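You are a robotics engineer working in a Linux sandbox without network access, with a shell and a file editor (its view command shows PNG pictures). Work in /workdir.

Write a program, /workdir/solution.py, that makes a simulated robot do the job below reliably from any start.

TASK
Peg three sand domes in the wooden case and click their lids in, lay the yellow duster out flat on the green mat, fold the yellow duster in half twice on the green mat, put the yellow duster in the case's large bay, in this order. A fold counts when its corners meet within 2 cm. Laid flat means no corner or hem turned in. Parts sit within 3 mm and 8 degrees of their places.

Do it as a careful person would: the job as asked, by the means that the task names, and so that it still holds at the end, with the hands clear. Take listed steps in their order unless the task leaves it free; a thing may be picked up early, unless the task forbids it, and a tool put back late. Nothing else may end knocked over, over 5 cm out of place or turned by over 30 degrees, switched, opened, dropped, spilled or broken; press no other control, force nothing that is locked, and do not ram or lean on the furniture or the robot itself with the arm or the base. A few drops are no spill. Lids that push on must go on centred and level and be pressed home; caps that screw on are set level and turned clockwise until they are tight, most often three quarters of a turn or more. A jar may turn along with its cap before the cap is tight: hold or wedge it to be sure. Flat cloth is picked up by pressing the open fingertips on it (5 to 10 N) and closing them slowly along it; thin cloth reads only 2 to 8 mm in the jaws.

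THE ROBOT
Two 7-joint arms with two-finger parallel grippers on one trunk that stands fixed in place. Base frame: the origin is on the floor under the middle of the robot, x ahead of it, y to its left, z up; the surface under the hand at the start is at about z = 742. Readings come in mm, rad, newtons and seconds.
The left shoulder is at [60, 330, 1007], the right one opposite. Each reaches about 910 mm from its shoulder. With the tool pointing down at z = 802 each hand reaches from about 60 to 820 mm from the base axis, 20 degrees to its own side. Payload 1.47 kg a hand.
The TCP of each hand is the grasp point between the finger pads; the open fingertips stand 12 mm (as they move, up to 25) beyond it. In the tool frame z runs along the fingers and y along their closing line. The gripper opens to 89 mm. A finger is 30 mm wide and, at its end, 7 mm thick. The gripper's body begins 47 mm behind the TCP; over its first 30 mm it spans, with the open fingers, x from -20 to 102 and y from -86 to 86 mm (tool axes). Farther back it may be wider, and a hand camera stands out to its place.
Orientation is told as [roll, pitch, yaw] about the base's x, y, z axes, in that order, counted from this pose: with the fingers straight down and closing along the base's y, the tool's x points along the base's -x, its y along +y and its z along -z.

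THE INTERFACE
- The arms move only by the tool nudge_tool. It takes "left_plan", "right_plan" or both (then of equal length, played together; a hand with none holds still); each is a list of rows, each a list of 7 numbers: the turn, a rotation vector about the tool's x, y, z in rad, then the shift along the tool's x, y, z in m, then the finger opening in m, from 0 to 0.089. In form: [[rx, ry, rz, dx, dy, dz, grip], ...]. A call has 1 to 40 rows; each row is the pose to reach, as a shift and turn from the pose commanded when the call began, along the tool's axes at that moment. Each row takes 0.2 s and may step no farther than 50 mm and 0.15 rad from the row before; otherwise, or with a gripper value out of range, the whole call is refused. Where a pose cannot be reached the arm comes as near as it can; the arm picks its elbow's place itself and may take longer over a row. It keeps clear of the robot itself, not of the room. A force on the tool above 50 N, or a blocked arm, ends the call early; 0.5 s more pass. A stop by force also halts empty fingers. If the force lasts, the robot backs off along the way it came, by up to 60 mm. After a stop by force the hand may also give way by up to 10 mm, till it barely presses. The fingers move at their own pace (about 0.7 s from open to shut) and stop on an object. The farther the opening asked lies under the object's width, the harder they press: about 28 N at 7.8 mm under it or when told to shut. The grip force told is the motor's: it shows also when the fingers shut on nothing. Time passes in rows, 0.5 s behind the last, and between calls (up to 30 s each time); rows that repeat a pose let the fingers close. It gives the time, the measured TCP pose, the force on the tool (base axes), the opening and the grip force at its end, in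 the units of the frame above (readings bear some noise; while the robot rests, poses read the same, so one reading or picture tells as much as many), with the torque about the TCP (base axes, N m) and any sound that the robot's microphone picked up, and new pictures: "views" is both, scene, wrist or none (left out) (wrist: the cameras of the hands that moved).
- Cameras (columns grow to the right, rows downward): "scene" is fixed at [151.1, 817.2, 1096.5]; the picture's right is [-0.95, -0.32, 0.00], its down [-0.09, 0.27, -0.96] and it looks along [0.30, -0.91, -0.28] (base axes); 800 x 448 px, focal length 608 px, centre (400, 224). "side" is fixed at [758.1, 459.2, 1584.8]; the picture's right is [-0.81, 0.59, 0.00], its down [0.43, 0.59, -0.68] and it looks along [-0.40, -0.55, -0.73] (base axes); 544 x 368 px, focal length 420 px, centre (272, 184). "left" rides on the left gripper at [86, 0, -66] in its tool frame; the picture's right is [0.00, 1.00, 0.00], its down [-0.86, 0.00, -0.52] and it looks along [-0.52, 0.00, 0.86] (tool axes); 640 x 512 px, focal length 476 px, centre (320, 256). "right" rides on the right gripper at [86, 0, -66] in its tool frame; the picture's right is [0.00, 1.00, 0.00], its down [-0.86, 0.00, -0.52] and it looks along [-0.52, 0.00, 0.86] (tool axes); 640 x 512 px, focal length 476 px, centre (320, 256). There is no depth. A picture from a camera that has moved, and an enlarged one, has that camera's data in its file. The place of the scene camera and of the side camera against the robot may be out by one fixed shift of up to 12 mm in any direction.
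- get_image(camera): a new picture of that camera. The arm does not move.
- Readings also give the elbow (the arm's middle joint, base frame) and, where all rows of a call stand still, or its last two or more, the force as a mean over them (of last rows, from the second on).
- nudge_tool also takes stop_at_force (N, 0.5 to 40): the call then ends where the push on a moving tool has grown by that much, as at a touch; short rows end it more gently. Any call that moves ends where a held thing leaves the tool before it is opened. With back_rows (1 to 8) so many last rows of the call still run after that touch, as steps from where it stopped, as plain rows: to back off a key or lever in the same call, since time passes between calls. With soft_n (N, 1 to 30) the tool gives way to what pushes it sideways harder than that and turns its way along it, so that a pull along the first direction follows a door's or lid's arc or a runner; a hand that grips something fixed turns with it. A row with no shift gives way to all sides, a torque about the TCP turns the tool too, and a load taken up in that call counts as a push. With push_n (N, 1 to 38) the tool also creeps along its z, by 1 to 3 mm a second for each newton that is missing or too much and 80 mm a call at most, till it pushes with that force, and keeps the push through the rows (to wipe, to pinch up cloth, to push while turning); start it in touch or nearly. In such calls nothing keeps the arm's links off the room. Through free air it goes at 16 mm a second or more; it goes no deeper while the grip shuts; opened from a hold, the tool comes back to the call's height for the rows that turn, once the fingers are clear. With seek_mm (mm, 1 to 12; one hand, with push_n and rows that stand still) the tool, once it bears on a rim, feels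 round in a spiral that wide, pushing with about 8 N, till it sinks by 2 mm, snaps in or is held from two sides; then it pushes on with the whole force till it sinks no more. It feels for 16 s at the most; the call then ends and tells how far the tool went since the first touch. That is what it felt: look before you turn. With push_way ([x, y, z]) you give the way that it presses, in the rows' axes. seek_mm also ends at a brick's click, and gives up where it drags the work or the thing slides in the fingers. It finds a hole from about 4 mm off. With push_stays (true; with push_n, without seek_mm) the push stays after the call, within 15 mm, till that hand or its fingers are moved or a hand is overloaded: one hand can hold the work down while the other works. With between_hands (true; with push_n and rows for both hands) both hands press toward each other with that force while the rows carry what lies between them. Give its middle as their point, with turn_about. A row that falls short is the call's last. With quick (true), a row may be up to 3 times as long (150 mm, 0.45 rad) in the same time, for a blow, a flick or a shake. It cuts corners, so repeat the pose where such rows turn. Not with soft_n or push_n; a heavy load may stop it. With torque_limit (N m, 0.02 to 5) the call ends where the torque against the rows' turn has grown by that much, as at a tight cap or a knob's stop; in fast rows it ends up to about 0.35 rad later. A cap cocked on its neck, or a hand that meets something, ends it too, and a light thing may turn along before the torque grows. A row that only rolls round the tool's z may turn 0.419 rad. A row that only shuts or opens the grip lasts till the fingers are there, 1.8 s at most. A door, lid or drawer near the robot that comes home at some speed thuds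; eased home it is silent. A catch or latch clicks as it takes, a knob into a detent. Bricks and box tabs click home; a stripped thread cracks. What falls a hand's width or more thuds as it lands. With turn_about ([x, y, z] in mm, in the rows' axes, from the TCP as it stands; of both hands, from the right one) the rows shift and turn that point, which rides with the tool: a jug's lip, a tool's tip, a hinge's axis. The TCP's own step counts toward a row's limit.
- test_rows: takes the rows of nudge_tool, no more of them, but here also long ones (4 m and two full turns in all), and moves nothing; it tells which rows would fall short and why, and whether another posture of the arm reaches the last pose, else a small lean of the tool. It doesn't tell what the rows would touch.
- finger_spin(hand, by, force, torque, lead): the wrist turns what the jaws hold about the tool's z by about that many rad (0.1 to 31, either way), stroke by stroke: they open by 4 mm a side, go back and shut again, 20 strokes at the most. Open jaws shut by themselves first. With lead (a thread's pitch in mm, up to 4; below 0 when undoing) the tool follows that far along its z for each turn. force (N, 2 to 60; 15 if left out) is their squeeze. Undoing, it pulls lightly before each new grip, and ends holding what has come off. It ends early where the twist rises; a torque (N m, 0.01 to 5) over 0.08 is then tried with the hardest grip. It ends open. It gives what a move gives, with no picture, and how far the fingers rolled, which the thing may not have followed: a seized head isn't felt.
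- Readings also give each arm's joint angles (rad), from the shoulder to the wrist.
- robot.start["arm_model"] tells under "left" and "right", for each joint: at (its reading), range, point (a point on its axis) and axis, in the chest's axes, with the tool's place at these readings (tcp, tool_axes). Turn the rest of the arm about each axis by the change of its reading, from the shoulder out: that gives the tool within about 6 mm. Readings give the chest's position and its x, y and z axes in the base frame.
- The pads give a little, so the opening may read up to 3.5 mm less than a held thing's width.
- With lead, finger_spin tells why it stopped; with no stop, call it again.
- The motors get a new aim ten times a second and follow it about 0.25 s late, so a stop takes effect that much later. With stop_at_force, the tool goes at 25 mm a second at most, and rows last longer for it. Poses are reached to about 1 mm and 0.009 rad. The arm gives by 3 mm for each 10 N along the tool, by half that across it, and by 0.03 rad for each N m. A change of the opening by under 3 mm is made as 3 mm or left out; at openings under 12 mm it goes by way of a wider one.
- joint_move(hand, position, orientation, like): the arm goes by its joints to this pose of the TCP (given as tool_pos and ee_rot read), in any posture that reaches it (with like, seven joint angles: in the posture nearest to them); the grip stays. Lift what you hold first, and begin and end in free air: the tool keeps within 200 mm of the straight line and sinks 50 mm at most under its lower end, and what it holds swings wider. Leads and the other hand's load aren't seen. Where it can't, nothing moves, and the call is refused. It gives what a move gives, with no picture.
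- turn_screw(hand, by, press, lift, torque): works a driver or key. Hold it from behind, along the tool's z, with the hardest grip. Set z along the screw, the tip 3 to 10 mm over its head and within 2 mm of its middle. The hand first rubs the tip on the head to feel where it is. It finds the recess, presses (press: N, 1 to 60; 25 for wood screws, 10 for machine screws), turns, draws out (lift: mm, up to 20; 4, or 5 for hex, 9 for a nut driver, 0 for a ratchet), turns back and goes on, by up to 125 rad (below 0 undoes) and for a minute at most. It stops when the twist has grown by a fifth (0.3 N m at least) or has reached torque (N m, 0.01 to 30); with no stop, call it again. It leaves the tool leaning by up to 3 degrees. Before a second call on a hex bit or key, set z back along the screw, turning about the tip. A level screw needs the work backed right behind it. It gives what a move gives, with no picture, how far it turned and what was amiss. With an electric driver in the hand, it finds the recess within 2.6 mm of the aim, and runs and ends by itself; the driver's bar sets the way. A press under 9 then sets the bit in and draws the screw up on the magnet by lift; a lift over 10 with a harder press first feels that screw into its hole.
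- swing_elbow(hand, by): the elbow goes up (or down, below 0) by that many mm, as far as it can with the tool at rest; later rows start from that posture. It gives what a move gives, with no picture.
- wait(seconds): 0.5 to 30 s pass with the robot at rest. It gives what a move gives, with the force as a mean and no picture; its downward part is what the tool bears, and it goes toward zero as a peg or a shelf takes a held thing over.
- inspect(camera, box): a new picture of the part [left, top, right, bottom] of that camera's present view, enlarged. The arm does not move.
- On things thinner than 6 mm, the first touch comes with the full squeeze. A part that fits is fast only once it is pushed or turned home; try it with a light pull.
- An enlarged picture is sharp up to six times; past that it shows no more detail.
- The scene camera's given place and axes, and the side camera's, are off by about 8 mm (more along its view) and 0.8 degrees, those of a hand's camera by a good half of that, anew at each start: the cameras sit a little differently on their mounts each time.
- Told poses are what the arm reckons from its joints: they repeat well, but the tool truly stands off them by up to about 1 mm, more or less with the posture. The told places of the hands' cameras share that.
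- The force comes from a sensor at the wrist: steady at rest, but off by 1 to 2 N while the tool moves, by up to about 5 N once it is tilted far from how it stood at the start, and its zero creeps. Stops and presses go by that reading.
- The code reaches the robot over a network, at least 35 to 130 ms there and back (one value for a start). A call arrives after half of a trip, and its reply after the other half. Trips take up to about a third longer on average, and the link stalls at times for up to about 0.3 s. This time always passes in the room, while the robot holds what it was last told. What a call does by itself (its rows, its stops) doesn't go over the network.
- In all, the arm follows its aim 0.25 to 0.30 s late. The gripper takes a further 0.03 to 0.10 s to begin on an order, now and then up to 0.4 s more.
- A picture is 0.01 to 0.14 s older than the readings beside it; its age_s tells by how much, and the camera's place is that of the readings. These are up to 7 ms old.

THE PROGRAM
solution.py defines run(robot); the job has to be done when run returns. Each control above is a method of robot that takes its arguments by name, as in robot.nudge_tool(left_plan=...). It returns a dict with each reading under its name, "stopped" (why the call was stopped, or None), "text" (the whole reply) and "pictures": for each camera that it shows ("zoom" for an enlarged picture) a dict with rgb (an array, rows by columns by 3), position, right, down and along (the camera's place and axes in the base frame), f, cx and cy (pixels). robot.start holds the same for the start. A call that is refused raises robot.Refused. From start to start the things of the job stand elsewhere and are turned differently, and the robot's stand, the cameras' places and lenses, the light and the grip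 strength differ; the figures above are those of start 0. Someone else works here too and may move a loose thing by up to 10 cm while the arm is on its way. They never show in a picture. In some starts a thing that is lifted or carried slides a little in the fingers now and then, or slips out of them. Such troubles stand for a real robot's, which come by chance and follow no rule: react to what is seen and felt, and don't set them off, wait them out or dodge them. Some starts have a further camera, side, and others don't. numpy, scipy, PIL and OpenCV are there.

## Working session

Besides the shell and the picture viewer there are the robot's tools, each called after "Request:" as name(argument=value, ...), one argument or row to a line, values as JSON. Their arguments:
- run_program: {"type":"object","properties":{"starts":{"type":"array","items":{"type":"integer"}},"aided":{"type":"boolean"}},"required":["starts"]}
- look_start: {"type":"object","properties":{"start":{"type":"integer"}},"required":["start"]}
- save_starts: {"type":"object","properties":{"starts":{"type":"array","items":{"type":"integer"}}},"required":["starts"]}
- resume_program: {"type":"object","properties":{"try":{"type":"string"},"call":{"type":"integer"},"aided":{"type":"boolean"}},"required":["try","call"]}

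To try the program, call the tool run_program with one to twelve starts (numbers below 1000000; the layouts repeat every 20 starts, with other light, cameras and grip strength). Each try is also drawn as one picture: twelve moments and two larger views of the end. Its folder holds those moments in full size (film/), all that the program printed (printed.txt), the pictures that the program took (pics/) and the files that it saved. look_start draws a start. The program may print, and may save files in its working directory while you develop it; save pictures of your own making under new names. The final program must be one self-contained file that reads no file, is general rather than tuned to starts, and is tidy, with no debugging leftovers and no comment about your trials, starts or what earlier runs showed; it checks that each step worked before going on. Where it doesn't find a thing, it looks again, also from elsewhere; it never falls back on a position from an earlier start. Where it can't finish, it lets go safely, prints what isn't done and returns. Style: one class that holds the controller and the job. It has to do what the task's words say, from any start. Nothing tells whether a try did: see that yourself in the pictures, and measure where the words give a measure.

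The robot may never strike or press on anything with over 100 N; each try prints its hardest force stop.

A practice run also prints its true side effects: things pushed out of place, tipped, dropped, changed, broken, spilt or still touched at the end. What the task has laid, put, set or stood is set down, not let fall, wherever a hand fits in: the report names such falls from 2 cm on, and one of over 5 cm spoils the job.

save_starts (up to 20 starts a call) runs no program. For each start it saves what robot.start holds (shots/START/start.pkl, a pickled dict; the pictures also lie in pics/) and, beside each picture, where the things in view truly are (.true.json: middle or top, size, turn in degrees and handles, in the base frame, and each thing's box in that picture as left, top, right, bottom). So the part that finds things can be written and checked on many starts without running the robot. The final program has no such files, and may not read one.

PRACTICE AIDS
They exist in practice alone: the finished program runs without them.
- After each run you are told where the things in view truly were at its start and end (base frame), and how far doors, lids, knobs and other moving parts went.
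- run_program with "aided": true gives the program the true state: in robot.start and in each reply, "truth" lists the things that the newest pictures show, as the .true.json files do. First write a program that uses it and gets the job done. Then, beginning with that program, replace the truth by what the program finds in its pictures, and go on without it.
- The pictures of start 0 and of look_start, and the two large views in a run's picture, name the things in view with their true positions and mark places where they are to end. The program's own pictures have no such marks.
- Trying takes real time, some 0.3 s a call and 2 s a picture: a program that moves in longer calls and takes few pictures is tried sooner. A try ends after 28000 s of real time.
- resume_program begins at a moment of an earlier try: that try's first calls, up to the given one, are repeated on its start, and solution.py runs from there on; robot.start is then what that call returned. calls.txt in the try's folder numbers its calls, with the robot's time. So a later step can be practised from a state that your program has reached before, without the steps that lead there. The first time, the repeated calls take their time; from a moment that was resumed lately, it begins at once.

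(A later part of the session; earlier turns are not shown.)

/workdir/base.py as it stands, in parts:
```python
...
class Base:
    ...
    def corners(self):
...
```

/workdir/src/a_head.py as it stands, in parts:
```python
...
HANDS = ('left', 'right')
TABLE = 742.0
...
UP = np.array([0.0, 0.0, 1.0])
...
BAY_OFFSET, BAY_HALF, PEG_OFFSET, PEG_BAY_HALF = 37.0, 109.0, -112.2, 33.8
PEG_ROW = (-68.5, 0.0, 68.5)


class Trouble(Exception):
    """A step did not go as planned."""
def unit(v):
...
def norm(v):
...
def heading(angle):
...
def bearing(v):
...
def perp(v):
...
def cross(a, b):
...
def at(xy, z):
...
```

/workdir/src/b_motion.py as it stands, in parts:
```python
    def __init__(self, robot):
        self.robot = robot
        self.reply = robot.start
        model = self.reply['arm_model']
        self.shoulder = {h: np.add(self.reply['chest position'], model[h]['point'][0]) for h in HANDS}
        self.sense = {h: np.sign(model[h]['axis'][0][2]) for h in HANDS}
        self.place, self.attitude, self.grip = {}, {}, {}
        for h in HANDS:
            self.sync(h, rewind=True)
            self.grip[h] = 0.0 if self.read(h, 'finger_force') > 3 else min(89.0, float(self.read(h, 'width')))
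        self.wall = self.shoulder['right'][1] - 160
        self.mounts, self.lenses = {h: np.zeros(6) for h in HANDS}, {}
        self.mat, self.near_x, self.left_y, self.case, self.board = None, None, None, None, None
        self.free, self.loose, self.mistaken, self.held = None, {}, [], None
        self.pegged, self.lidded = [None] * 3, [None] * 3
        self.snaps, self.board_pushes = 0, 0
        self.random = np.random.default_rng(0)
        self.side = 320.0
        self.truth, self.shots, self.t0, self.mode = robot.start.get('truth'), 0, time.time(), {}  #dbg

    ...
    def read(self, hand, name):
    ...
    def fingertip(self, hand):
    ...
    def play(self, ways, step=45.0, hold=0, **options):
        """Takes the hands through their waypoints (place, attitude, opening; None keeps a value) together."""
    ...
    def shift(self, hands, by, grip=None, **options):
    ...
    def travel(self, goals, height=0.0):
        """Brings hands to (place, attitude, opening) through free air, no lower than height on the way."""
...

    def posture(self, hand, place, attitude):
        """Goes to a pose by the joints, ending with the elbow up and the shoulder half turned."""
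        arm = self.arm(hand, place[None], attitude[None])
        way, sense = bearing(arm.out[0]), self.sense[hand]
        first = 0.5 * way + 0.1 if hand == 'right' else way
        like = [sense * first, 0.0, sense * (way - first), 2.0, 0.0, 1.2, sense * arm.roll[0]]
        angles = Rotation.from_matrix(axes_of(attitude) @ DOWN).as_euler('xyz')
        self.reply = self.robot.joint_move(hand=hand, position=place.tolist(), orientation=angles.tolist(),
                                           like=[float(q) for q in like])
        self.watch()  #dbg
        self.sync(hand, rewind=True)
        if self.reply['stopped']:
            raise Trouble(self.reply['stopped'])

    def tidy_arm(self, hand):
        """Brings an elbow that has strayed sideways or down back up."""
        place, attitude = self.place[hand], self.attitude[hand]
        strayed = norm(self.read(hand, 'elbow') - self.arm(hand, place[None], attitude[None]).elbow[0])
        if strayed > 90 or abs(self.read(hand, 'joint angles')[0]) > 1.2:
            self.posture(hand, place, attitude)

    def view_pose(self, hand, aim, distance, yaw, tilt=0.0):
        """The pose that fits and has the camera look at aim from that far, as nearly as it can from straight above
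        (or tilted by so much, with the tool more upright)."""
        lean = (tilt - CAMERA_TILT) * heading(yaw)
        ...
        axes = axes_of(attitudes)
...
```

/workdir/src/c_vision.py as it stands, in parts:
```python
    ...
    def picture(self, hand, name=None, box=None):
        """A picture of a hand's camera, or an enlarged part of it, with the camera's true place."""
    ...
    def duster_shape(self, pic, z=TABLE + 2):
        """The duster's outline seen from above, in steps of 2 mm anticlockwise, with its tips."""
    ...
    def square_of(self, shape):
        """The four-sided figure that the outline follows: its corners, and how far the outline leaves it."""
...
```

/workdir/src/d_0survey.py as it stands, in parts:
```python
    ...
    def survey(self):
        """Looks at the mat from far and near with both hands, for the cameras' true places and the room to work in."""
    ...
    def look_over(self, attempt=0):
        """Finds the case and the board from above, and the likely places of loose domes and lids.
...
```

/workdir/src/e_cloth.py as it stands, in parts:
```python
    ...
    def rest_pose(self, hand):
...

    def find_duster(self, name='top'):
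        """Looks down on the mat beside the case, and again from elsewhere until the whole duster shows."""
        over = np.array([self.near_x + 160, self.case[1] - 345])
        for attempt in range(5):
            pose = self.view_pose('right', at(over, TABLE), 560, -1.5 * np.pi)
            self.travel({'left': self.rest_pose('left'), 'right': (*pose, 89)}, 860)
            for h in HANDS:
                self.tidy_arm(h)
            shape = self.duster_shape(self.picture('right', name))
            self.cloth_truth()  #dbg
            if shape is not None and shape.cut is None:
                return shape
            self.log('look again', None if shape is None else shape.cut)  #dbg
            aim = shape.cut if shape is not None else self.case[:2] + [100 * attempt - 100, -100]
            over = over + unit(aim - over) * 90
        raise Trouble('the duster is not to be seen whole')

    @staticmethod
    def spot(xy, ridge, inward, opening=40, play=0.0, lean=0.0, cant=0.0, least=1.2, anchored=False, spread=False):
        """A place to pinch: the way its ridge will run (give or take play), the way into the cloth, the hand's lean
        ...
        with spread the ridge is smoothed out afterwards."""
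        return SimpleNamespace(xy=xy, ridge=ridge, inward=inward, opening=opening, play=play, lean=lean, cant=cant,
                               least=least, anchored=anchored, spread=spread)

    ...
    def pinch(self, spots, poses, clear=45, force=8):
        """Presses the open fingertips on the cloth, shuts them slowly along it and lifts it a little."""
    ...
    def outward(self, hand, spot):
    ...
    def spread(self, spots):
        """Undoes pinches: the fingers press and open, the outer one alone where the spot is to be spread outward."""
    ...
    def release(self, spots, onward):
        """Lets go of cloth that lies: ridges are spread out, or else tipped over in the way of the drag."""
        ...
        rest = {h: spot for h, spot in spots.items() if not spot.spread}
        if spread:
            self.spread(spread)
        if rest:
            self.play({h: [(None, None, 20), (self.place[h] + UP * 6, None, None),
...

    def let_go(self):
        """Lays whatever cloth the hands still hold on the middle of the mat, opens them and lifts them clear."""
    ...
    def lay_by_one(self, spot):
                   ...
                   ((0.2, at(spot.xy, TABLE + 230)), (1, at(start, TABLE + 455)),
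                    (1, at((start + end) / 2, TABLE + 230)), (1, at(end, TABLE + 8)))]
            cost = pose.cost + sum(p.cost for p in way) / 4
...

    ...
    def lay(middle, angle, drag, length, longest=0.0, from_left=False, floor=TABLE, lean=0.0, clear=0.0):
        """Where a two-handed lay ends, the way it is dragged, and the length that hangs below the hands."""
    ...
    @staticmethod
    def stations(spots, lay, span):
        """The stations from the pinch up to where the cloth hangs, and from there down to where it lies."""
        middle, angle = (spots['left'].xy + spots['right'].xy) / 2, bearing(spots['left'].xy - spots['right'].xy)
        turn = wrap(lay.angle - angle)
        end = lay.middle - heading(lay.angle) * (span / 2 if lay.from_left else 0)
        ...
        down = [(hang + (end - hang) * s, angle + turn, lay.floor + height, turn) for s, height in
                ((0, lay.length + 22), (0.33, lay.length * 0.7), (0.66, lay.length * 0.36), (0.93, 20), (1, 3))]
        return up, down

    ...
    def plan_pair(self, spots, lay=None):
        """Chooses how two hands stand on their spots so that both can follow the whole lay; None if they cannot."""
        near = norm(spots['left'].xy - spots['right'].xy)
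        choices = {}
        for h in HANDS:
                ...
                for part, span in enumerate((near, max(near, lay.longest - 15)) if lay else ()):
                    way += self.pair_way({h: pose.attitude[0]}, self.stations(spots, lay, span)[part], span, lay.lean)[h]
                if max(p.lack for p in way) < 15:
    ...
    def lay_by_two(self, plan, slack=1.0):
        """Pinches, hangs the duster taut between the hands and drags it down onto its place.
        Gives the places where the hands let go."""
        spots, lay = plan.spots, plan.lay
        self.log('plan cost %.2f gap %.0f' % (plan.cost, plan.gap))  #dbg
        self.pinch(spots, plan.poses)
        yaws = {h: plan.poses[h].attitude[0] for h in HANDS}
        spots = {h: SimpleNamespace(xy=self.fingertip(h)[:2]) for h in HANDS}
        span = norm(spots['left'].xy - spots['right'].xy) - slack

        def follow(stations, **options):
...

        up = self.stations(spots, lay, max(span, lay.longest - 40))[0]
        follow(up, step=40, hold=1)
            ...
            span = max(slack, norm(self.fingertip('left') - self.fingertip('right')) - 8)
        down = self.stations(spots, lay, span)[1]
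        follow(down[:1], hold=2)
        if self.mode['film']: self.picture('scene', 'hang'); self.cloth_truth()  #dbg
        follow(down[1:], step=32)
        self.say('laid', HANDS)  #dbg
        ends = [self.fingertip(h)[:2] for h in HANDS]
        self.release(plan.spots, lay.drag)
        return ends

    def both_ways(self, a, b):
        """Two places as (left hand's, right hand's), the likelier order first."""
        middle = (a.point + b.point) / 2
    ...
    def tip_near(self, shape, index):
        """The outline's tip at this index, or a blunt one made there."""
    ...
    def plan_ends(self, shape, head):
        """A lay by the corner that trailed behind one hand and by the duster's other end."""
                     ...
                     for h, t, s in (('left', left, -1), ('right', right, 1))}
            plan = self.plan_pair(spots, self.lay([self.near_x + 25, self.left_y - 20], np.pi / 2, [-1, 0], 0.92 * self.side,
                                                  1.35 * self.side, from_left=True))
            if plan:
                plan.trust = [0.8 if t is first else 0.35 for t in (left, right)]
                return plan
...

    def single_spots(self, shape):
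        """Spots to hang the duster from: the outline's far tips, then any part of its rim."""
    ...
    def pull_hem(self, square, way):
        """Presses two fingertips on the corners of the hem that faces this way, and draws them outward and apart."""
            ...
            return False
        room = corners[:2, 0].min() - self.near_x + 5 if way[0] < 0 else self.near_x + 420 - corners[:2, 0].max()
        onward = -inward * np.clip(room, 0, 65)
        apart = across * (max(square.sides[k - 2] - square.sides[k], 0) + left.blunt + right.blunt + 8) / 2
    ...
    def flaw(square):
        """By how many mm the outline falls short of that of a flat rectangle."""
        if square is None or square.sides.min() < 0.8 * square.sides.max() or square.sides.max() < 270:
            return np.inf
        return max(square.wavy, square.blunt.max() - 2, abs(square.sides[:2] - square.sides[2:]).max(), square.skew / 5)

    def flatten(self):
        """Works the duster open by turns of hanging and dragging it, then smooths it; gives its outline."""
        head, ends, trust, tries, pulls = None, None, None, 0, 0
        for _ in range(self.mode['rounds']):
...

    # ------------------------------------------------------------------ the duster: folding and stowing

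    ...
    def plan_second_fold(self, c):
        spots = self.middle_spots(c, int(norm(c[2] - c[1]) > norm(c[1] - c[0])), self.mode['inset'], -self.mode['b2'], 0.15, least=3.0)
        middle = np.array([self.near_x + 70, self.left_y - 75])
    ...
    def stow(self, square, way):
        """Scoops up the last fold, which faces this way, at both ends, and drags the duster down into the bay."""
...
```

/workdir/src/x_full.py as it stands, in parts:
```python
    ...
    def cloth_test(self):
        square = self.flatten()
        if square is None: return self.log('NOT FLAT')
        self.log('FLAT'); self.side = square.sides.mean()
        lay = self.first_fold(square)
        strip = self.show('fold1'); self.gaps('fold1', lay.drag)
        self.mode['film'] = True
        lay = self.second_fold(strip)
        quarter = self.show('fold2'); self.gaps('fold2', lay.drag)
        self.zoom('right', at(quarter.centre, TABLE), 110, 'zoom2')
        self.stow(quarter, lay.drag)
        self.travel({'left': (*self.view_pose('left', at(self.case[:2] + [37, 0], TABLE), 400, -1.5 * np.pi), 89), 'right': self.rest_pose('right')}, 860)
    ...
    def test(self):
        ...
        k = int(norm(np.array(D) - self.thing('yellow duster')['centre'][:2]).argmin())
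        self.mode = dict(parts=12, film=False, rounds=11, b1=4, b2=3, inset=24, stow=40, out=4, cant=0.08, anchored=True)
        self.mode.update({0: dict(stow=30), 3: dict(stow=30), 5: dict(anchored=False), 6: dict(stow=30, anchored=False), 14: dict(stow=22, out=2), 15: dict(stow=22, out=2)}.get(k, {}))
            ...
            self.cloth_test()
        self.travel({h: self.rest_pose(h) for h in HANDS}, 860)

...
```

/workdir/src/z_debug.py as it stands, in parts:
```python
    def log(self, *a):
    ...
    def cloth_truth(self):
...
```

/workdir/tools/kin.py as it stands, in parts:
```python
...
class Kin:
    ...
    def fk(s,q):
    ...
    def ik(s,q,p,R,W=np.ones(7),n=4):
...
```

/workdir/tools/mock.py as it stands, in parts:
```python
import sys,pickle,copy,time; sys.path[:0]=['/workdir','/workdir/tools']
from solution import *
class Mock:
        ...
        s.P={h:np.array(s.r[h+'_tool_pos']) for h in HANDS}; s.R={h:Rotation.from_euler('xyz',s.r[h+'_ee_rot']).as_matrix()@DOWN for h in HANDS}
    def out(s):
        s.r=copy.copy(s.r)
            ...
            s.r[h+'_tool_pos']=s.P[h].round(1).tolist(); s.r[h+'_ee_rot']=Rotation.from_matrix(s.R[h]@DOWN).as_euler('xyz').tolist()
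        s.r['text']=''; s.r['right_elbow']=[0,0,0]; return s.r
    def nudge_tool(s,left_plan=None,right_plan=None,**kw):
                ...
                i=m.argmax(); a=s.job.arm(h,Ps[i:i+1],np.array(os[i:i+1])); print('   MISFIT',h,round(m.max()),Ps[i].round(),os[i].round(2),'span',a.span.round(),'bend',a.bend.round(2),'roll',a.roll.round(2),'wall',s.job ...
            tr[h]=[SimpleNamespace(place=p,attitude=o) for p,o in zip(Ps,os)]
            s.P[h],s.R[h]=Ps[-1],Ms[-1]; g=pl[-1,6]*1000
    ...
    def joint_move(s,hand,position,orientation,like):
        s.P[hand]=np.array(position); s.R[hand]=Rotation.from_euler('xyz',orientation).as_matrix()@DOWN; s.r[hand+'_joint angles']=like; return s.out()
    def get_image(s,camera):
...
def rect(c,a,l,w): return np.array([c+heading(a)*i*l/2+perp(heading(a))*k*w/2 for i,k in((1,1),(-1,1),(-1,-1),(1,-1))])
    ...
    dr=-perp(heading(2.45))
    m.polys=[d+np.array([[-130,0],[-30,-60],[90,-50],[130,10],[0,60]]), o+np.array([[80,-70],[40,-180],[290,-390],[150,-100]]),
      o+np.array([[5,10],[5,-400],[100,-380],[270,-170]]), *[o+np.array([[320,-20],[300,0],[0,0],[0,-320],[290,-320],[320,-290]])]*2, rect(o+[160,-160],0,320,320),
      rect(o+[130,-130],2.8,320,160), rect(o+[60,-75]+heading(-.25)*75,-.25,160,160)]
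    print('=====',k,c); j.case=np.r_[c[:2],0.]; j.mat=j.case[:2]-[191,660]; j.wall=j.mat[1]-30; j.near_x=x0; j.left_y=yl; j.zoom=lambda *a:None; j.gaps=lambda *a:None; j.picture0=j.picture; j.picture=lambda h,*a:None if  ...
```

```bash
cd /workdir; python3 - <<'E'
import re
p='src/e_cloth.py'; s=open(p).read()
def rep(a,b,cnt=1):
    global s
    assert a in s,a
    s=s.replace(a,b,cnt)
def between(a,b,new):
    global s
    i=s.index(a); j=s.index(b,i); s=s[:i]+new+s[j:]
between("    def find_duster(","    @staticmethod\n    def spot",'''    def find_duster(self, name='top'):
        """Looks down on the mat beside the case, and again from elsewhere until the whole duster shows."""
        over = np.array([self.near_x + 180, self.case[1] - 305])
        for attempt in range(5):
            pose = self.view_pose('right', at(over, TABLE), 560, -1.5 * np.pi)
            self.travel({'left': self.rest_pose('left'), 'right': (*pose, 89)}, 860)
            self.tidy_arm('left')
            self.tidy_arm('right', inward=0.6)
            self.open_wide('right')
            shape = self.duster_shape(self.picture('right', name))
            self.cloth_truth()  #dbg
            if shape is not None and shape.cut is None:
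                return shape
            self.log('look again', None if shape is None else shape.cut)  #dbg
            aim = shape.cut if shape is not None else self.case[:2] + [100 * attempt - 100, -100]
            over = over + unit(aim - over) * 90
        raise Trouble('the duster is not to be seen whole')

''')
rep('''        return SimpleNamespace(xy=xy, ridge=ridge, inward=inward, opening=opening, play=play, lean=lean, cant=cant,
                               least=least, anchored=anchored, spread=spread)''','''        return SimpleNamespace(xy=xy, ridge=ridge, inward=inward, opening=opening, play=play, lean=lean, cant=cant,
                               least=least, anchored=anchored, spread=spread, shut=xy + anchored * inward * opening / 2)''')
rep("cant=0.0, least=1.2,","cant=0.0, least=1.8,")
rep('''        if spread:
            self.spread(spread)
''','''        self.play({h: [(self.place[h] - UP * 10 - self.outward(h, spot) * self.mode['tuck'] * spot.spread, None, None)]
                   for h, spot in spots.items()}, step=7)
        if spread:
            self.spread(spread)
''')
rep("(1, at(end, TABLE + 8)))]","(1, at(end, TABLE + 18)))]")
rep("(0.93, 20), (1, 3))]","(0.9, 28), (1, 13))]")
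rep('''        middle, angle = (spots['left'].xy + spots['right'].xy) / 2, bearing(spots['left'].xy - spots['right'].xy)
        turn''','''        middle, angle = (held['left'] + held['right']) / 2, bearing(held['left'] - held['right'])
        turn''')
rep("def stations(spots, lay, span):","def stations(held, lay, span):")
rep('''        near = norm(spots['left'].xy - spots['right'].xy)
''','''        held = {h: spots[h].shut for h in HANDS}
        near = norm(held['left'] - held['right'])
''')
rep("self.stations(spots, lay, span)[part]","self.stations(held, lay, span)[part]")
rep('''        spots = {h: SimpleNamespace(xy=self.fingertip(h)[:2]) for h in HANDS}
        span = norm(spots['left'].xy - spots['right'].xy) - slack
''','''        held = {h: self.fingertip(h)[:2] for h in HANDS}
        span = norm(held['left'] - held['right']) - slack
''')
rep("self.stations(spots, lay, max(span","self.stations(held, lay, max(span")
rep("down = self.stations(spots, lay, span)[1]","down = self.stations(held, lay, span)[1]")
rep("if self.mode['film']: self.picture('scene', 'hang'); self.cloth_truth()  #dbg","if self.mode['film']: self.picture('left', 'hang'); self.picture('right', 'hang'); self.cloth_truth()  #dbg")
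rep("self.pinch(spots, plan.poses)","self.pinch(spots, plan.poses, force=self.mode['force'])")
rep("self.release(plan.spots, lay.drag)","self.release(spots, lay.drag)")
rep('''        """Pinches, hangs the duster taut between the hands and drags it down onto its place.
        Gives the places where the hands let go."""''','''        """Pinches, hangs the duster taut between the hands and drags it down onto its place."""''')
rep('''        ends = [self.fingertip(h)[:2] for h in HANDS]
''','')
rep('''        return ends

    def both_ways''','''
    def both_ways''')
between("                plan.trust = [0.8 if t is first","    def single_spots",'''                plan.likely = [(np.array([1, 0]), 1.0)] + [
                    (unit([-0.3, s]), 0.8 if t is first else 0.35) for t, s in ((left, 1), (right, -1))]
                return plan
        return None

    def plan_hem(self, shape, likely):
        """A lay by two neighbouring corners. The outline's tips may be where a fold meets a hem; likely tells in
        which ways the last lay has put true corners outermost, and how surely."""
        openness = np.clip((shape.area / DUSTER.prod() - 0.5) / 0.3, 0.25, 0.8)
        known = [(self.tip_near(shape, np.argmax(shape.line @ way)), value) for way, value in likely]
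        for tip in shape.tips:
            tip.trust = max([openness * tip.real] + [value + 0.3 * tip.real for t, value in known if t is tip])
        found = []
        for a, b in itertools.permutations(shape.tips, 2):
            between = np.roll(shape.line, -a.index, 0)[:(b.index - a.index) % len(shape.line)]
            chord = norm(b.point - a.point)
            if 0.6 * SIDE < chord < 1.12 * SIDE and 2 * len(between) < 1.4 * chord:
                bow = abs(cross(between - a.point, unit(b.point - a.point))).max()
                found.append((a.trust + b.trust - bow / 80 - max(abs(chord - 0.97 * SIDE) - 20, 0) / 100, a, b))
        for score, a, b in sorted(found, key=lambda f: -f[0]):
            self.log('hem', np.round(a.point), np.round(b.point), round(score, 2), round(a.real, 1), round(b.real, 1))  #dbg
            inward = perp(unit(b.point - a.point))
            plans = [self.plan_drag(left, right, inward) for left, right in self.both_ways(a, b) if score > 0.7]
            if any(plans):
                return min(filter(None, plans), key=lambda plan: plan.cost + 0.5 * plan.lay.drag[0])
        return None

    def plan_drag(self, left, right, inward):
        """A lay with the hem ahead and the same face up: turned over, the duster would keep its hem folded back."""
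        across = unit(left.point - right.point)
        onward = np.sign(cross(across, inward))
        spots = {'left': self.corner_spot(left, -across, inward), 'right': self.corner_spot(right, across, inward)}
        x = self.near_x + 15 if onward < 0 else max(self.near_x - 25, self.mat[0] + 20) + SIDE + 15
        plan = self.plan_pair(spots, self.lay([x, self.left_y - SIDE / 2 - 8], np.pi / 2, [onward, 0], SIDE - 15, SIDE - 20))
        if plan:
            plan.likely = [(unit([-onward, s]), 0.7) for s in (0.8, -0.8)] + [
                (unit([onward, s]), min(0.4, 0.4 * tip.trust)) for tip, s in ((left, 1), (right, -1))]
        return plan

    def corner_spot(self, tip, along, inward):
        kind, w = self.mode['ridge'], self.mode['opening']
        if tip.real > 0.5 and kind == 'across':
            return self.spot(tip.corner + along * (10 + w / 2) + inward * 15, bearing(inward), along, w, play=0.5, anchored=True, spread=True)
        if tip.real > 0.5 and kind == 'along':
            return self.spot(tip.corner + along * 17 + inward * (10 + w / 2), bearing(along), inward, w, play=0.5, spread=True)
        if tip.real > 0.5:
            into = unit(along + inward)
            return self.spot(tip.corner + into * (17 + w / 2), bearing(perp(into)), into, w, play=0.8, anchored=True, spread=True)
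        into = unit(2 * tip.inward + inward + along)
        return self.spot(tip.point + into * 32, bearing(perp(into)), into, play=1.2, anchored=True, spread=True)

''')
rep('''        room = corners[:2, 0].min() - self.near_x + 5 if way[0] < 0 else self.near_x + 420 - corners[:2, 0].max()
        onward = -inward * np.clip(room, 0, 65)''','''        room = corners[:2, 0].min() - self.near_x + 5 if way[0] < 0 else self.near_x + 410 - corners[:2, 0].max()
        onward = -inward * np.clip(room, 0, 75)''')
rep('''        if square is None or square.sides.min() < 0.8 * square.sides.max() or square.sides.max() < 270:
            return np.inf
        return max(square.wavy, square.blunt.max() - 2, abs(square.sides[:2] - square.sides[2:]).max(), square.skew / 5)''','''        if square is None:
            return np.inf
        return max(square.wavy, square.blunt.max() - 2, abs(square.sides[:2] - square.sides[2:]).max() / 2, square.skew / 5,
                   DUSTER.sum() + 4 - square.sides.sum() / 2)''')
between("        head, ends, trust, tries, pulls","    # ------------------------------------------------------------------ the duster: folding",'''        head, likely, pulls, tries = None, [], [1, -1], 0
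        for _ in range(self.mode['rounds']):
            try:
                shape = self.find_duster()
                square = self.square_of(shape)
                flaw = self.flaw(square)
                self.log('ROUND after %.0f' % flaw, 'area', round(shape.area), square and ('sides', np.round(square.sides).tolist(), 'wavy', round(square.wavy), 'blunt', np.round(square.blunt).tolist(), 'skew', round(square.skew)))  #dbg
                if flaw < 7:
                    return square
                if pulls and flaw < (15 if pulls[0] < 0 else 55) + 10 and self.pull_hem(square, np.array([pulls.pop(0), 0])):
                    self.log('DO pull')  #dbg
                    continue
                tries = 0 if shape.area > 0.7 * DUSTER.prod() else tries
                if head is not None:
                    plan, slack = self.plan_ends(shape, head), 25
                else:
                    plan, slack = self.plan_hem(shape, likely) if tries < 3 else None, 4
                self.log('DO', 'one' if plan is None else 'hem%+d' % plan.lay.drag[0] if head is None else 'ends')  #dbg
                head, likely, pulls = None, [], []
                if plan:
                    tries += 1
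                    self.lay_by_two(plan, slack)
                    likely, pulls = plan.likely, [1, -1] if plan.lay.drag[0] < 0 else []
                else:
                    tries = 0
                    head = next((end for end in map(self.lay_by_one, self.single_spots(shape)) if end is not None), None)
            except Trouble as trouble:
                self.log('TROUBLE', trouble)  #dbg
                self.let_go()
        return None

''')
s=s.replace('self.side','SIDE')
rep("-self.mode['b2'], 0.15, least=3.0)","-self.mode['b2'], 0.15, least=self.mode['least2'], opening=self.mode['open2'])")
open(p,'w').write(s)

p='src/a_head.py'; s=open(p).read()
rep("PEG_ROW = (-68.5, 0.0, 68.5)\n","PEG_ROW = (-68.5, 0.0, 68.5)\nDUSTER = np.array([312.0, 330.0])\nSIDE = DUSTER.mean()\n"); open(p,'w').write(s)
p='src/b_motion.py'; s=open(p).read()
rep("        self.side = 320.0\n","")
between("    def posture(","        like =",'''    def posture(self, hand, place, attitude, inward=0.0):
        """Goes to a pose by the joints, ending with the elbow up and the shoulder half turned, or farther inward."""
        arm = self.arm(hand, place[None], attitude[None])
        way, sense = bearing(arm.out[0]), self.sense[hand]
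        first = way + inward if inward or hand == 'left' else 0.5 * way + 0.1
''')
between("    def tidy_arm(","    def view_pose",'''    def tidy_arm(self, hand, inward=0.0):
        """Brings an elbow that has strayed sideways or down back up, or to the inner side of the arm."""
        place, attitude = self.place[hand], self.attitude[hand]
        arm, first = self.arm(hand, place[None], attitude[None]), self.sense[hand] * self.read(hand, 'joint angles')[0]
        if inward:
            strayed = abs(first - bearing(arm.out[0]) - inward) > 0.15
        else:
            strayed = norm(self.read(hand, 'elbow') - arm.elbow[0]) > 90 or abs(first) > 1.2
        if strayed:
            self.posture(hand, place, attitude, inward)
            self.log('posture', hand, self.read(hand, 'joint angles'), 'from', round(first, 2), 'way', round(bearing(arm.out[0]), 2))  #dbg

    def open_wide(self, hand):
        if self.read(hand, 'width') < 87:
            self.shift([hand], 0, grip=89, hold=2)

''')
open(p,'w').write(s)

p='src/x_full.py'; s=open(p).read()
rep("self.log('FLAT'); self.side = square.sides.mean()","self.log('FLAT'); self.mode['force'] = 8")
rep("        self.mode['film'] = True\n","        self.mode['film'] = True; self.mode['force'] = self.mode['force2']\n")
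rep("        self.stow(quarter","        self.mode['force'] = 8\n        self.stow(quarter")
between("        self.mode = dict(","        self.travel({h: self.rest_pose(h) for h in HANDS}",'''        self.mode = dict(parts=12, film=False, rounds=12, b1=4, b2=3, inset=24, stow=40, out=4, cant=0.08, anchored=True, force=8, force2=8, tuck=5,
                         ridge=('across', 'along', 'diag')[k % 3], opening=40, least2=1.8, open2=40)
        self.mode.update([{}, dict(force2=14, stow=30), dict(open2=56, anchored=False), dict(force2=14, open2=56, stow=30, anchored=False)][k % 4])
        self.log('LAYOUT', k, self.mode)
        self.survey()
        self.look_over()
        self.cloth_test()
''')
open(p,'w').write(s)

p='tools/mock.py'; s=open(p).read()
rep("from solution import *","from solution import *; from kin import Kin")
rep("    def out(s):","        s.K={h:Kin(s.start,h) for h in HANDS}; s.q={h:np.array(s.r[h+'_joint angles']) for h in HANDS}; s.marg=1e9\n    def out(s):")
rep("s.r['text']=''; s.r['right_elbow']=[0,0,0]; return s.r","            s.r[h+'_joint angles']=s.q[h]; s.r[h+'_elbow']=s.K[h].fk(s.q[h])[2][3]\n        s.r['text']=''; return s.r".lstrip() if 0 else "    s.r[h+'_joint angles']=s.q[h]; s.r[h+'_elbow']=s.K[h].fk(s.q[h])[2][3]\n        s.r['text']=''; return s.r")
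rep("            tr[h]=[Simple",'''            w=(1e9,); lim=(1e9,)
            for P,M,o in zip(Ps,Ms,os):
                s.q[h]=s.K[h].ik(s.q[h],P,M,n=3); J=s.K[h].fk(s.q[h])[2]
                w=min(w,(J[3,1]-s.job.wall,P.round().tolist(),o.round(1).tolist(),s.q[h].round(2).tolist()))
                lim=min(lim,(min((s.q[h]-s.K[h].rng[:,0]).min(),(s.K[h].rng[:,1]-s.q[h]).min()),P.round().tolist(),s.q[h].round(2).tolist()))
            if h=='right':
                s.marg=min(s.marg,w[0])
                if w[0]<150: print('   WALL',round(w[0]),*w[1:])
            if lim[0]<0.03: print('   LIMIT',h,*lim[1:])
            tr[h]=[Simple''')
rep("s.r[hand+'_joint angles']=like; return","s.q[hand]=s.K[hand].near(np.array(like),s.P[hand],s.R[hand]); return")
between("    m.polys=[","    print('====='",'''    m.polys=[d+np.array([[-130,0],[-30,-60],[90,-50],[130,10],[0,60]]), o+np.array([[80,-70],[40,-180],[290,-390],[150,-100]]),
      o+np.array([[5,10],[5,-400],[100,-380],[270,-170]]), o+np.array([[280,-20],[250,0],[10,0],[10,-325],[250,-325],[320,-250]]),
      *[o+np.array([[310,0],[15,0],[0,-15],[0,-325],[310,-325]])+[x,0] for x in (0,75,0)], o+np.array([[280,-20],[250,0],[10,0],[10,-325],[250,-325],[320,-250]]), rect(o+[160,-165],0,316,334),
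      rect(o+[130,-130],2.8,320,160), rect(o+[60,-75]+heading(-.25)*75,-.25,160,160)]
''')
rep("j.picture=lambda h,*a:None if h=='scene' else j.picture0(h,*a); j.tidy_arm=lambda h:None; j.mode=dict(","j.picture=lambda h,*a:None if a and a[0]=='hang' else j.picture0(h,*a); j.mode=dict(force=8,force2=8,tuck=5,ridge=os.environ.get('R','across'),opening=40,least2=1.8,open2=40,")
rep("print('cpu',time.time()-t)","print('cpu',time.time()-t,'margin',m.marg)")
open(p,'w').write(s)
open('tools/kin.py','a').write('''    def near(s,like,p,R):
        q=like.copy(); x,Rx,_,_=s.fk(q); rv=Ro.from_matrix(R@Rx.T).as_rotvec()
        for u in np.linspace(0.1,1,10): q=s.ik(q,x+u*(p-x),Ro.from_rotvec(rv*u).as_matrix()@Rx)
        return q
''')
E
tools/build.sh x_full.py; python3 tools/mock.py 6 15 2>&1 | grep -v "ROUND\|plan cost" | cut -c1-200
```

```text
===== 6 [440.0, 0.0, 754.0]
   2.3 posture right [ 0.9856432   0.15580721 -0.64449169  1.2836577  -0.44133812  1.8951717
  1.80074051] from 0.21 way 0.43
   2.3 hem [ 716. -347.] [ 457. -358.] -0.91 0.4 0.0
   2.3 hem [ 457. -358.] [ 716. -347.] -1.03 0.0 0.4
   2.3 hem [ 457. -358.] [ 676. -408.] -1.11 0.0 0.0
   2.3 DO one
  24.1 DO ends
  47.5 posture right [ 0.9856432   0.15580721 -0.64449169  1.2836577  -0.44133812  1.8951717
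  1.80074051] from 1.48 way 0.43
  47.5 hem [ 599. -340.] [ 335. -160.] 2.05 0.9 0.0
  47.5 DO hem+1
  72.4 posture right [ 0.9856432   0.15580721 -0.64449169  1.2836577  -0.44133812  1.8951717
  1.80074051] from 1.51 way 0.43
  72.4 hem [ 339. -170.] [ 340. -495.] 1.98 1.0 1.0
  72.4 DO hem-1
   WALL 143 [354.0, -466.0, 770.0] [-3.1, 0.0, -0.0] [1.02, -0.86, -1.6, 2.66, -1.21, 0.94, 0.41]
   WALL 143 [354.0, -466.0, 770.0] [-3.1, 0.0, -0.0] [1.02, -0.86, -1.6, 2.66, -1.21, 0.94, 0.41]
   WALL 144 [354.0, -461.0, 770.0] [-3.1, 0.0, -0.0] [1.02, -0.85, -1.59, 2.67, -1.21, 0.94, 0.42]
   WALL 145 [354.0, -452.0, 775.0] [-3.1, 0.0, -0.0] [1.02, -0.85, -1.56, 2.68, -1.19, 0.94, 0.44]
   WALL 149 [354.0, -452.0, 788.0] [-3.1, 0.0, -0.0] [0.98, -0.86, -1.5, 2.69, -1.15, 0.97, 0.42]
  97.3 posture right [ 0.98568994  0.1558798  -0.64451481  1.28357777 -0.44129007  1.89521086
  1.80076312] from 0.68 way 0.43
 105.2 DO pull
 107.7 posture right [ 0.9856432   0.15580721 -0.64449169  1.2836577  -0.44133812  1.8951717
  1.80074051] from 1.24 way 0.43
 115.6 DO pull
 118.1 posture right [ 0.98568994  0.1558798  -0.64451481  1.28357777 -0.44129007  1.89521086
  1.80076312] from 0.62 way 0.43
 118.1 hem [ 639. -495.] [ 638. -170.] 1.97 1.0 1.0
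 118.1 DO hem+1
 142.4 posture left [ 9.50685669e-02 -1.92494448e-01 -7.49494370e-05  2.03673991e+00
 -9.65114702e-05  1.29728682e+00 -1.65173405e-04] from 1.69 way -0.1
 142.4 posture right [ 0.9856432   0.15580721 -0.64449169  1.2836577  -0.44133812  1.8951717
  1.80074051] from 1.51 way 0.43
 142.4 hem [ 339. -170.] [ 340. -495.] 1.98 1.0 1.0
 142.4 DO hem-1
   WALL 143 [354.0, -466.0, 770.0] [-3.1, 0.0, -0.0] [1.02, -0.86, -1.6, 2.66, -1.21, 0.94, 0.41]
   WALL 143 [354.0, -466.0, 770.0] [-3.1, 0.0, -0.0] [1.02, -0.86, -1.6, 2.66, -1.21, 0.94, 0.41]
   WALL 144 [354.0, -461.0, 770.0] [-3.1, 0.0, -0.0] [1.02, -0.85, -1.59, 2.67, -1.21, 0.94, 0.42]
   WALL 145 [354.0, -452.0, 775.0] [-3.1, 0.0, -0.0] [1.02, -0.85, -1.56, 2.68, -1.19, 0.94, 0.44]
   WALL 149 [354.0, -452.0, 788.0] [-3.1, 0.0, -0.0] [0.98, -0.86, -1.5, 2.69, -1.15, 0.97, 0.42]
 167.3 posture right [ 0.9856432   0.15580721 -0.64449169  1.2836577  -0.44133812  1.8951717
  1.80074051] from 0.68 way 0.43
 167.3 FLAT
 167.3 first fold [ 480. -220.] 2.7 [2.4  5.59 5.84]
   LIMIT left [275.0, -309.0, 941.0] [0.44, 0.6, 0.8, 1.79, 0.86, 0.5, 3.03]
   LIMIT left [275.0, -309.0, 941.0] [0.44, 0.6, 0.8, 1.79, 0.86, 0.5, 3.03]
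 189.4 posture right [ 0.9856432   0.15580721 -0.64449169  1.2836577  -0.44133812  1.8951717
  1.80074051] from 1.33 way 0.43
 189.4 SHAPE fold1 area 51828 ('sides', [321.0, 161.0, 322.0, 162.0], 'wavy', 1, 'blunt', [1.0, 1.0, 1.0, 2.0], 'skew', 0)
 208.9 posture right [ 0.9856432   0.15580721 -0.64449169  1.2836577  -0.44133812  1.8951717
  1.80074051] from 1.51 way 0.43
 208.9 SHAPE fold2 area 26082 ('sides', [161.0, 161.0, 162.0, 162.0], 'wavy', 1, 'blunt', [1.0, 1.0, 2.0, 2.0], 'skew', 0)
   WALL 150 [480.0, -400.0, 1040.0] [-3.3, -0.0, 0.0] [1.46, -0.85, -1.14, 1.96, -0.75, 1.61, 0.63]
cpu 7.747391939163208 margin 143.4376897741247
===== 15 [540.0, 200.0, 754.0]
   2.3 posture right [ 1.16314339  0.35083117 -0.6859193   1.05460303 -0.26026613  1.88802126
  1.99708467] from 0.51 way 0.69
   2.3 hem [ 693. -149.] [ 434. -159.] -0.91 0.4 0.0
   2.3 hem [ 434. -159.] [ 693. -149.] -1.03 0.0 0.4
   2.3 hem [ 434. -159.] [ 653. -211.] -1.11 0.0 0.0
   2.3 DO one
  23.9 DO ends
  47.1 posture right [ 1.16314339  0.35083117 -0.6859193   1.05460303 -0.26026613  1.88802126
  1.99708467] from 1.46 way 0.69
  47.1 hem [ 664. -140.] [400.  40.] 2.04 0.9 0.0
  47.1 DO hem+1
   WALL 149 [442.0, -283.0, 1029.0] [-3.2, -0.2, -0.1] [0.62, -0.12, -0.45, 1.94, -0.08, 1.55, 0.25]
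  72.2 posture left [-3.64112558e-01 -1.00974939e-01  8.53955723e-05  1.94251508e+00
 -5.58179280e-05  1.30002709e+00  4.63539126e-05] from 1.51 way 0.36
  72.2 hem [404.  29.] [ 404. -295.] 1.99 1.0 1.0
  72.2 DO hem-1
   WALL 82 [421.0, -265.0, 850.0] [-3.1, -0.1, -0.0] [1.47, -0.3, -1.29, 2.47, -0.35, 0.89, 0.44]
   WALL 131 [419.0, -265.0, 770.0] [-3.1, -0.0, -0.0] [2.24, -0.16, -2.11, 2.62, -0.31, 0.46, 0.4]
   WALL 131 [419.0, -265.0, 770.0] [-3.1, -0.0, -0.0] [2.24, -0.16, -2.11, 2.62, -0.31, 0.46, 0.4]
   WALL 131 [419.0, -260.0, 770.0] [-3.1, -0.0, -0.0] [2.25, -0.16, -2.11, 2.62, -0.32, 0.46, 0.42]
   WALL 136 [419.0, -251.0, 775.0] [-3.1, -0.0, -0.0] [2.25, -0.14, -2.08, 2.62, -0.28, 0.47, 0.42]
   WALL 100 [603.0, -253.0, 1095.0] [-3.1, -0.0, -0.0] [2.46, -0.48, -1.98, 1.32, -0.44, 1.61, 0.41]
   WALL 104 [739.0, -289.0, 1098.0] [-3.1, 0.3, -0.0] [2.67, -0.71, -2.12, 1.01, -0.69, 1.4, 0.34]
   WALL 105 [739.0, -285.0, 1098.0] [-3.1, 0.3, -0.0] [2.68, -0.71, -2.12, 1.01, -0.7, 1.4, 0.35]
   WALL 64 [591.0, -285.0, 940.0] [-3.1, -0.0, -0.0] [2.23, -0.5, -1.96, 1.81, -0.5, 1.18, 0.43]
   WALL 95 [410.0, -280.0, 770.0] [-3.1, -0.0, -0.0] [1.88, -0.25, -1.83, 2.65, -0.53, 0.49, 0.53]
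   WALL 95 [410.0, -280.0, 770.0] [-3.1, -0.0, -0.0] [1.88, -0.25, -1.83, 2.65, -0.53, 0.49, 0.53]
   WALL 90 [410.0, -304.0, 770.0] [-3.1, -0.0, -0.0] [1.79, -0.25, -1.8, 2.66, -0.53, 0.49, 0.46]
   WALL 74 [410.0, -304.0, 815.0] [-3.1, -0.0, -0.0] [1.29, -0.31, -1.26, 2.64, -0.49, 0.66, 0.44]
   WALL 92 [415.0, -303.0, 859.0] [-3.1, -0.2, -0.1] [1.44, -0.26, -1.32, 2.41, -0.31, 1.04, 0.34]
 104.4 DO pull
   WALL 127 [489.0, -239.0, 937.0] [-3.5, 0.0, -0.1] [1.41, -0.17, -1.11, 2.21, -0.32, 1.03, 0.87]
 114.8 DO pull
 117.3 posture right [ 1.16314339  0.35083117 -0.6859193   1.05460303 -0.26026613  1.88802126
  1.99708467] from 1.47 way 0.69
 117.3 hem [ 705. -294.] [704.  31.] 1.98 1.0 1.0
 117.3 DO hem+1
   WALL 149 [442.0, -283.0, 1029.0] [-3.1, -0.2, -0.1] [0.63, -0.12, -0.45, 1.94, -0.08, 1.55, 0.19]
 141.6 hem [404.  29.] [ 404. -295.] 1.99 1.0 1.0
 141.6 DO hem-1
   WALL 76 [421.0, -265.0, 850.0] [-3.1, -0.1, 0.0] [1.49, -0.32, -1.31, 2.47, -0.38, 0.89, 0.46]
   WALL 121 [419.0, -265.0, 790.0] [-3.1, 0.0, 0.0] [1.8, -0.16, -1.67, 2.62, -0.32, 0.53, 0.42]
   WALL 122 [419.0, -265.0, 770.0] [-3.1, 0.0, 0.0] [2.16, -0.18, -2.04, 2.62, -0.37, 0.47, 0.45]
   WALL 122 [419.0, -260.0, 770.0] [-3.1, 0.0, 0.0] [2.18, -0.19, -2.04, 2.62, -0.38, 0.47, 0.47]
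   WALL 127 [419.0, -251.0, 775.0] [-3.1, 0.0, 0.0] [2.17, -0.17, -2.0, 2.61, -0.34, 0.48, 0.47]
   WALL 146 [419.0, -251.0, 788.0] [-3.1, 0.0, 0.0] [2.06, -0.09, -1.87, 2.62, -0.19, 0.51, 0.35]
   WALL 99 [577.0, -252.0, 1071.0] [-3.1, 0.0, 0.0] [2.27, -0.37, -1.88, 1.54, -0.35, 1.49, 0.4]
   WALL 103 [739.0, -289.0, 1098.0] [-3.1, 0.3, 0.0] [2.67, -0.71, -2.11, 1.01, -0.7, 1.4, 0.35]
   WALL 105 [739.0, -285.0, 1098.0] [-3.1, 0.3, 0.0] [2.68, -0.71, -2.11, 1.01, -0.7, 1.4, 0.35]
   WALL 62 [591.0, -285.0, 940.0] [-3.1, 0.0, 0.0] [2.22, -0.51, -1.94, 1.81, -0.51, 1.18, 0.44]
   WALL 90 [410.0, -283.0, 775.0] [-3.1, 0.0, 0.0] [1.8, -0.26, -1.75, 2.65, -0.54, 0.51, 0.53]
   WALL 90 [410.0, -280.0, 770.0] [-3.1, 0.0, 0.0] [1.87, -0.26, -1.82, 2.64, -0.56, 0.5, 0.55]
   WALL 85 [410.0, -304.0, 770.0] [-3.1, 0.0, 0.0] [1.78, -0.26, -1.79, 2.65, -0.56, 0.5, 0.48]
   WALL 70 [410.0, -304.0, 815.0] [-3.1, 0.0, 0.0] [1.3, -0.33, -1.28, 2.64, -0.52, 0.67, 0.46]
   WALL 86 [415.0, -303.0, 859.0] [-3.1, -0.2, -0.0] [1.46, -0.28, -1.34, 2.4, -0.33, 1.04, 0.36]
 165.9 posture left [-3.64112558e-01 -1.00974939e-01  8.53955723e-05  1.94251508e+00
 -5.58179280e-05  1.30002709e+00  4.63539126e-05] from 1.98 way 0.36
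 165.9 FLAT
 165.9 first fold [580. -20.] 2.7 [1.1  1.1  1.11]
   MISFIT right 14 [723. -63. 779.] [-0.44 -0.    0.  ] span [639.] bend [1.22] roll [-2.32] wall [0.] {}
   MISFIT right 17 [723. -63. 824.] [-0.44 -0.    0.  ] span [642.] bend [1.32] roll [-2.32] wall [0.] {}
 188.6 posture right [ 1.16314339  0.35083117 -0.6859193   1.05460303 -0.26026613  1.88802126
  1.99708467] from 1.49 way 0.69
 188.6 SHAPE fold1 area 52014 ('sides', [321.0, 162.0, 321.0, 162.0], 'wavy', 1, 'blunt', [1.0, 1.0, 2.0, 2.0], 'skew', 0)
 208.1 SHAPE fold2 area 26094 ('sides', [161.0, 162.0, 162.0, 162.0], 'wavy', 1, 'blunt', [2.0, 1.0, 2.0, 2.0], 'skew', 1)
   WALL 111 [480.0, -200.0, 1040.0] [-2.8, 0.0, -0.0] [1.35, -0.24, -0.94, 1.97, -0.2, 1.32, 0.17]
cpu 9.499013423919678 margin 62.44862748189024
```

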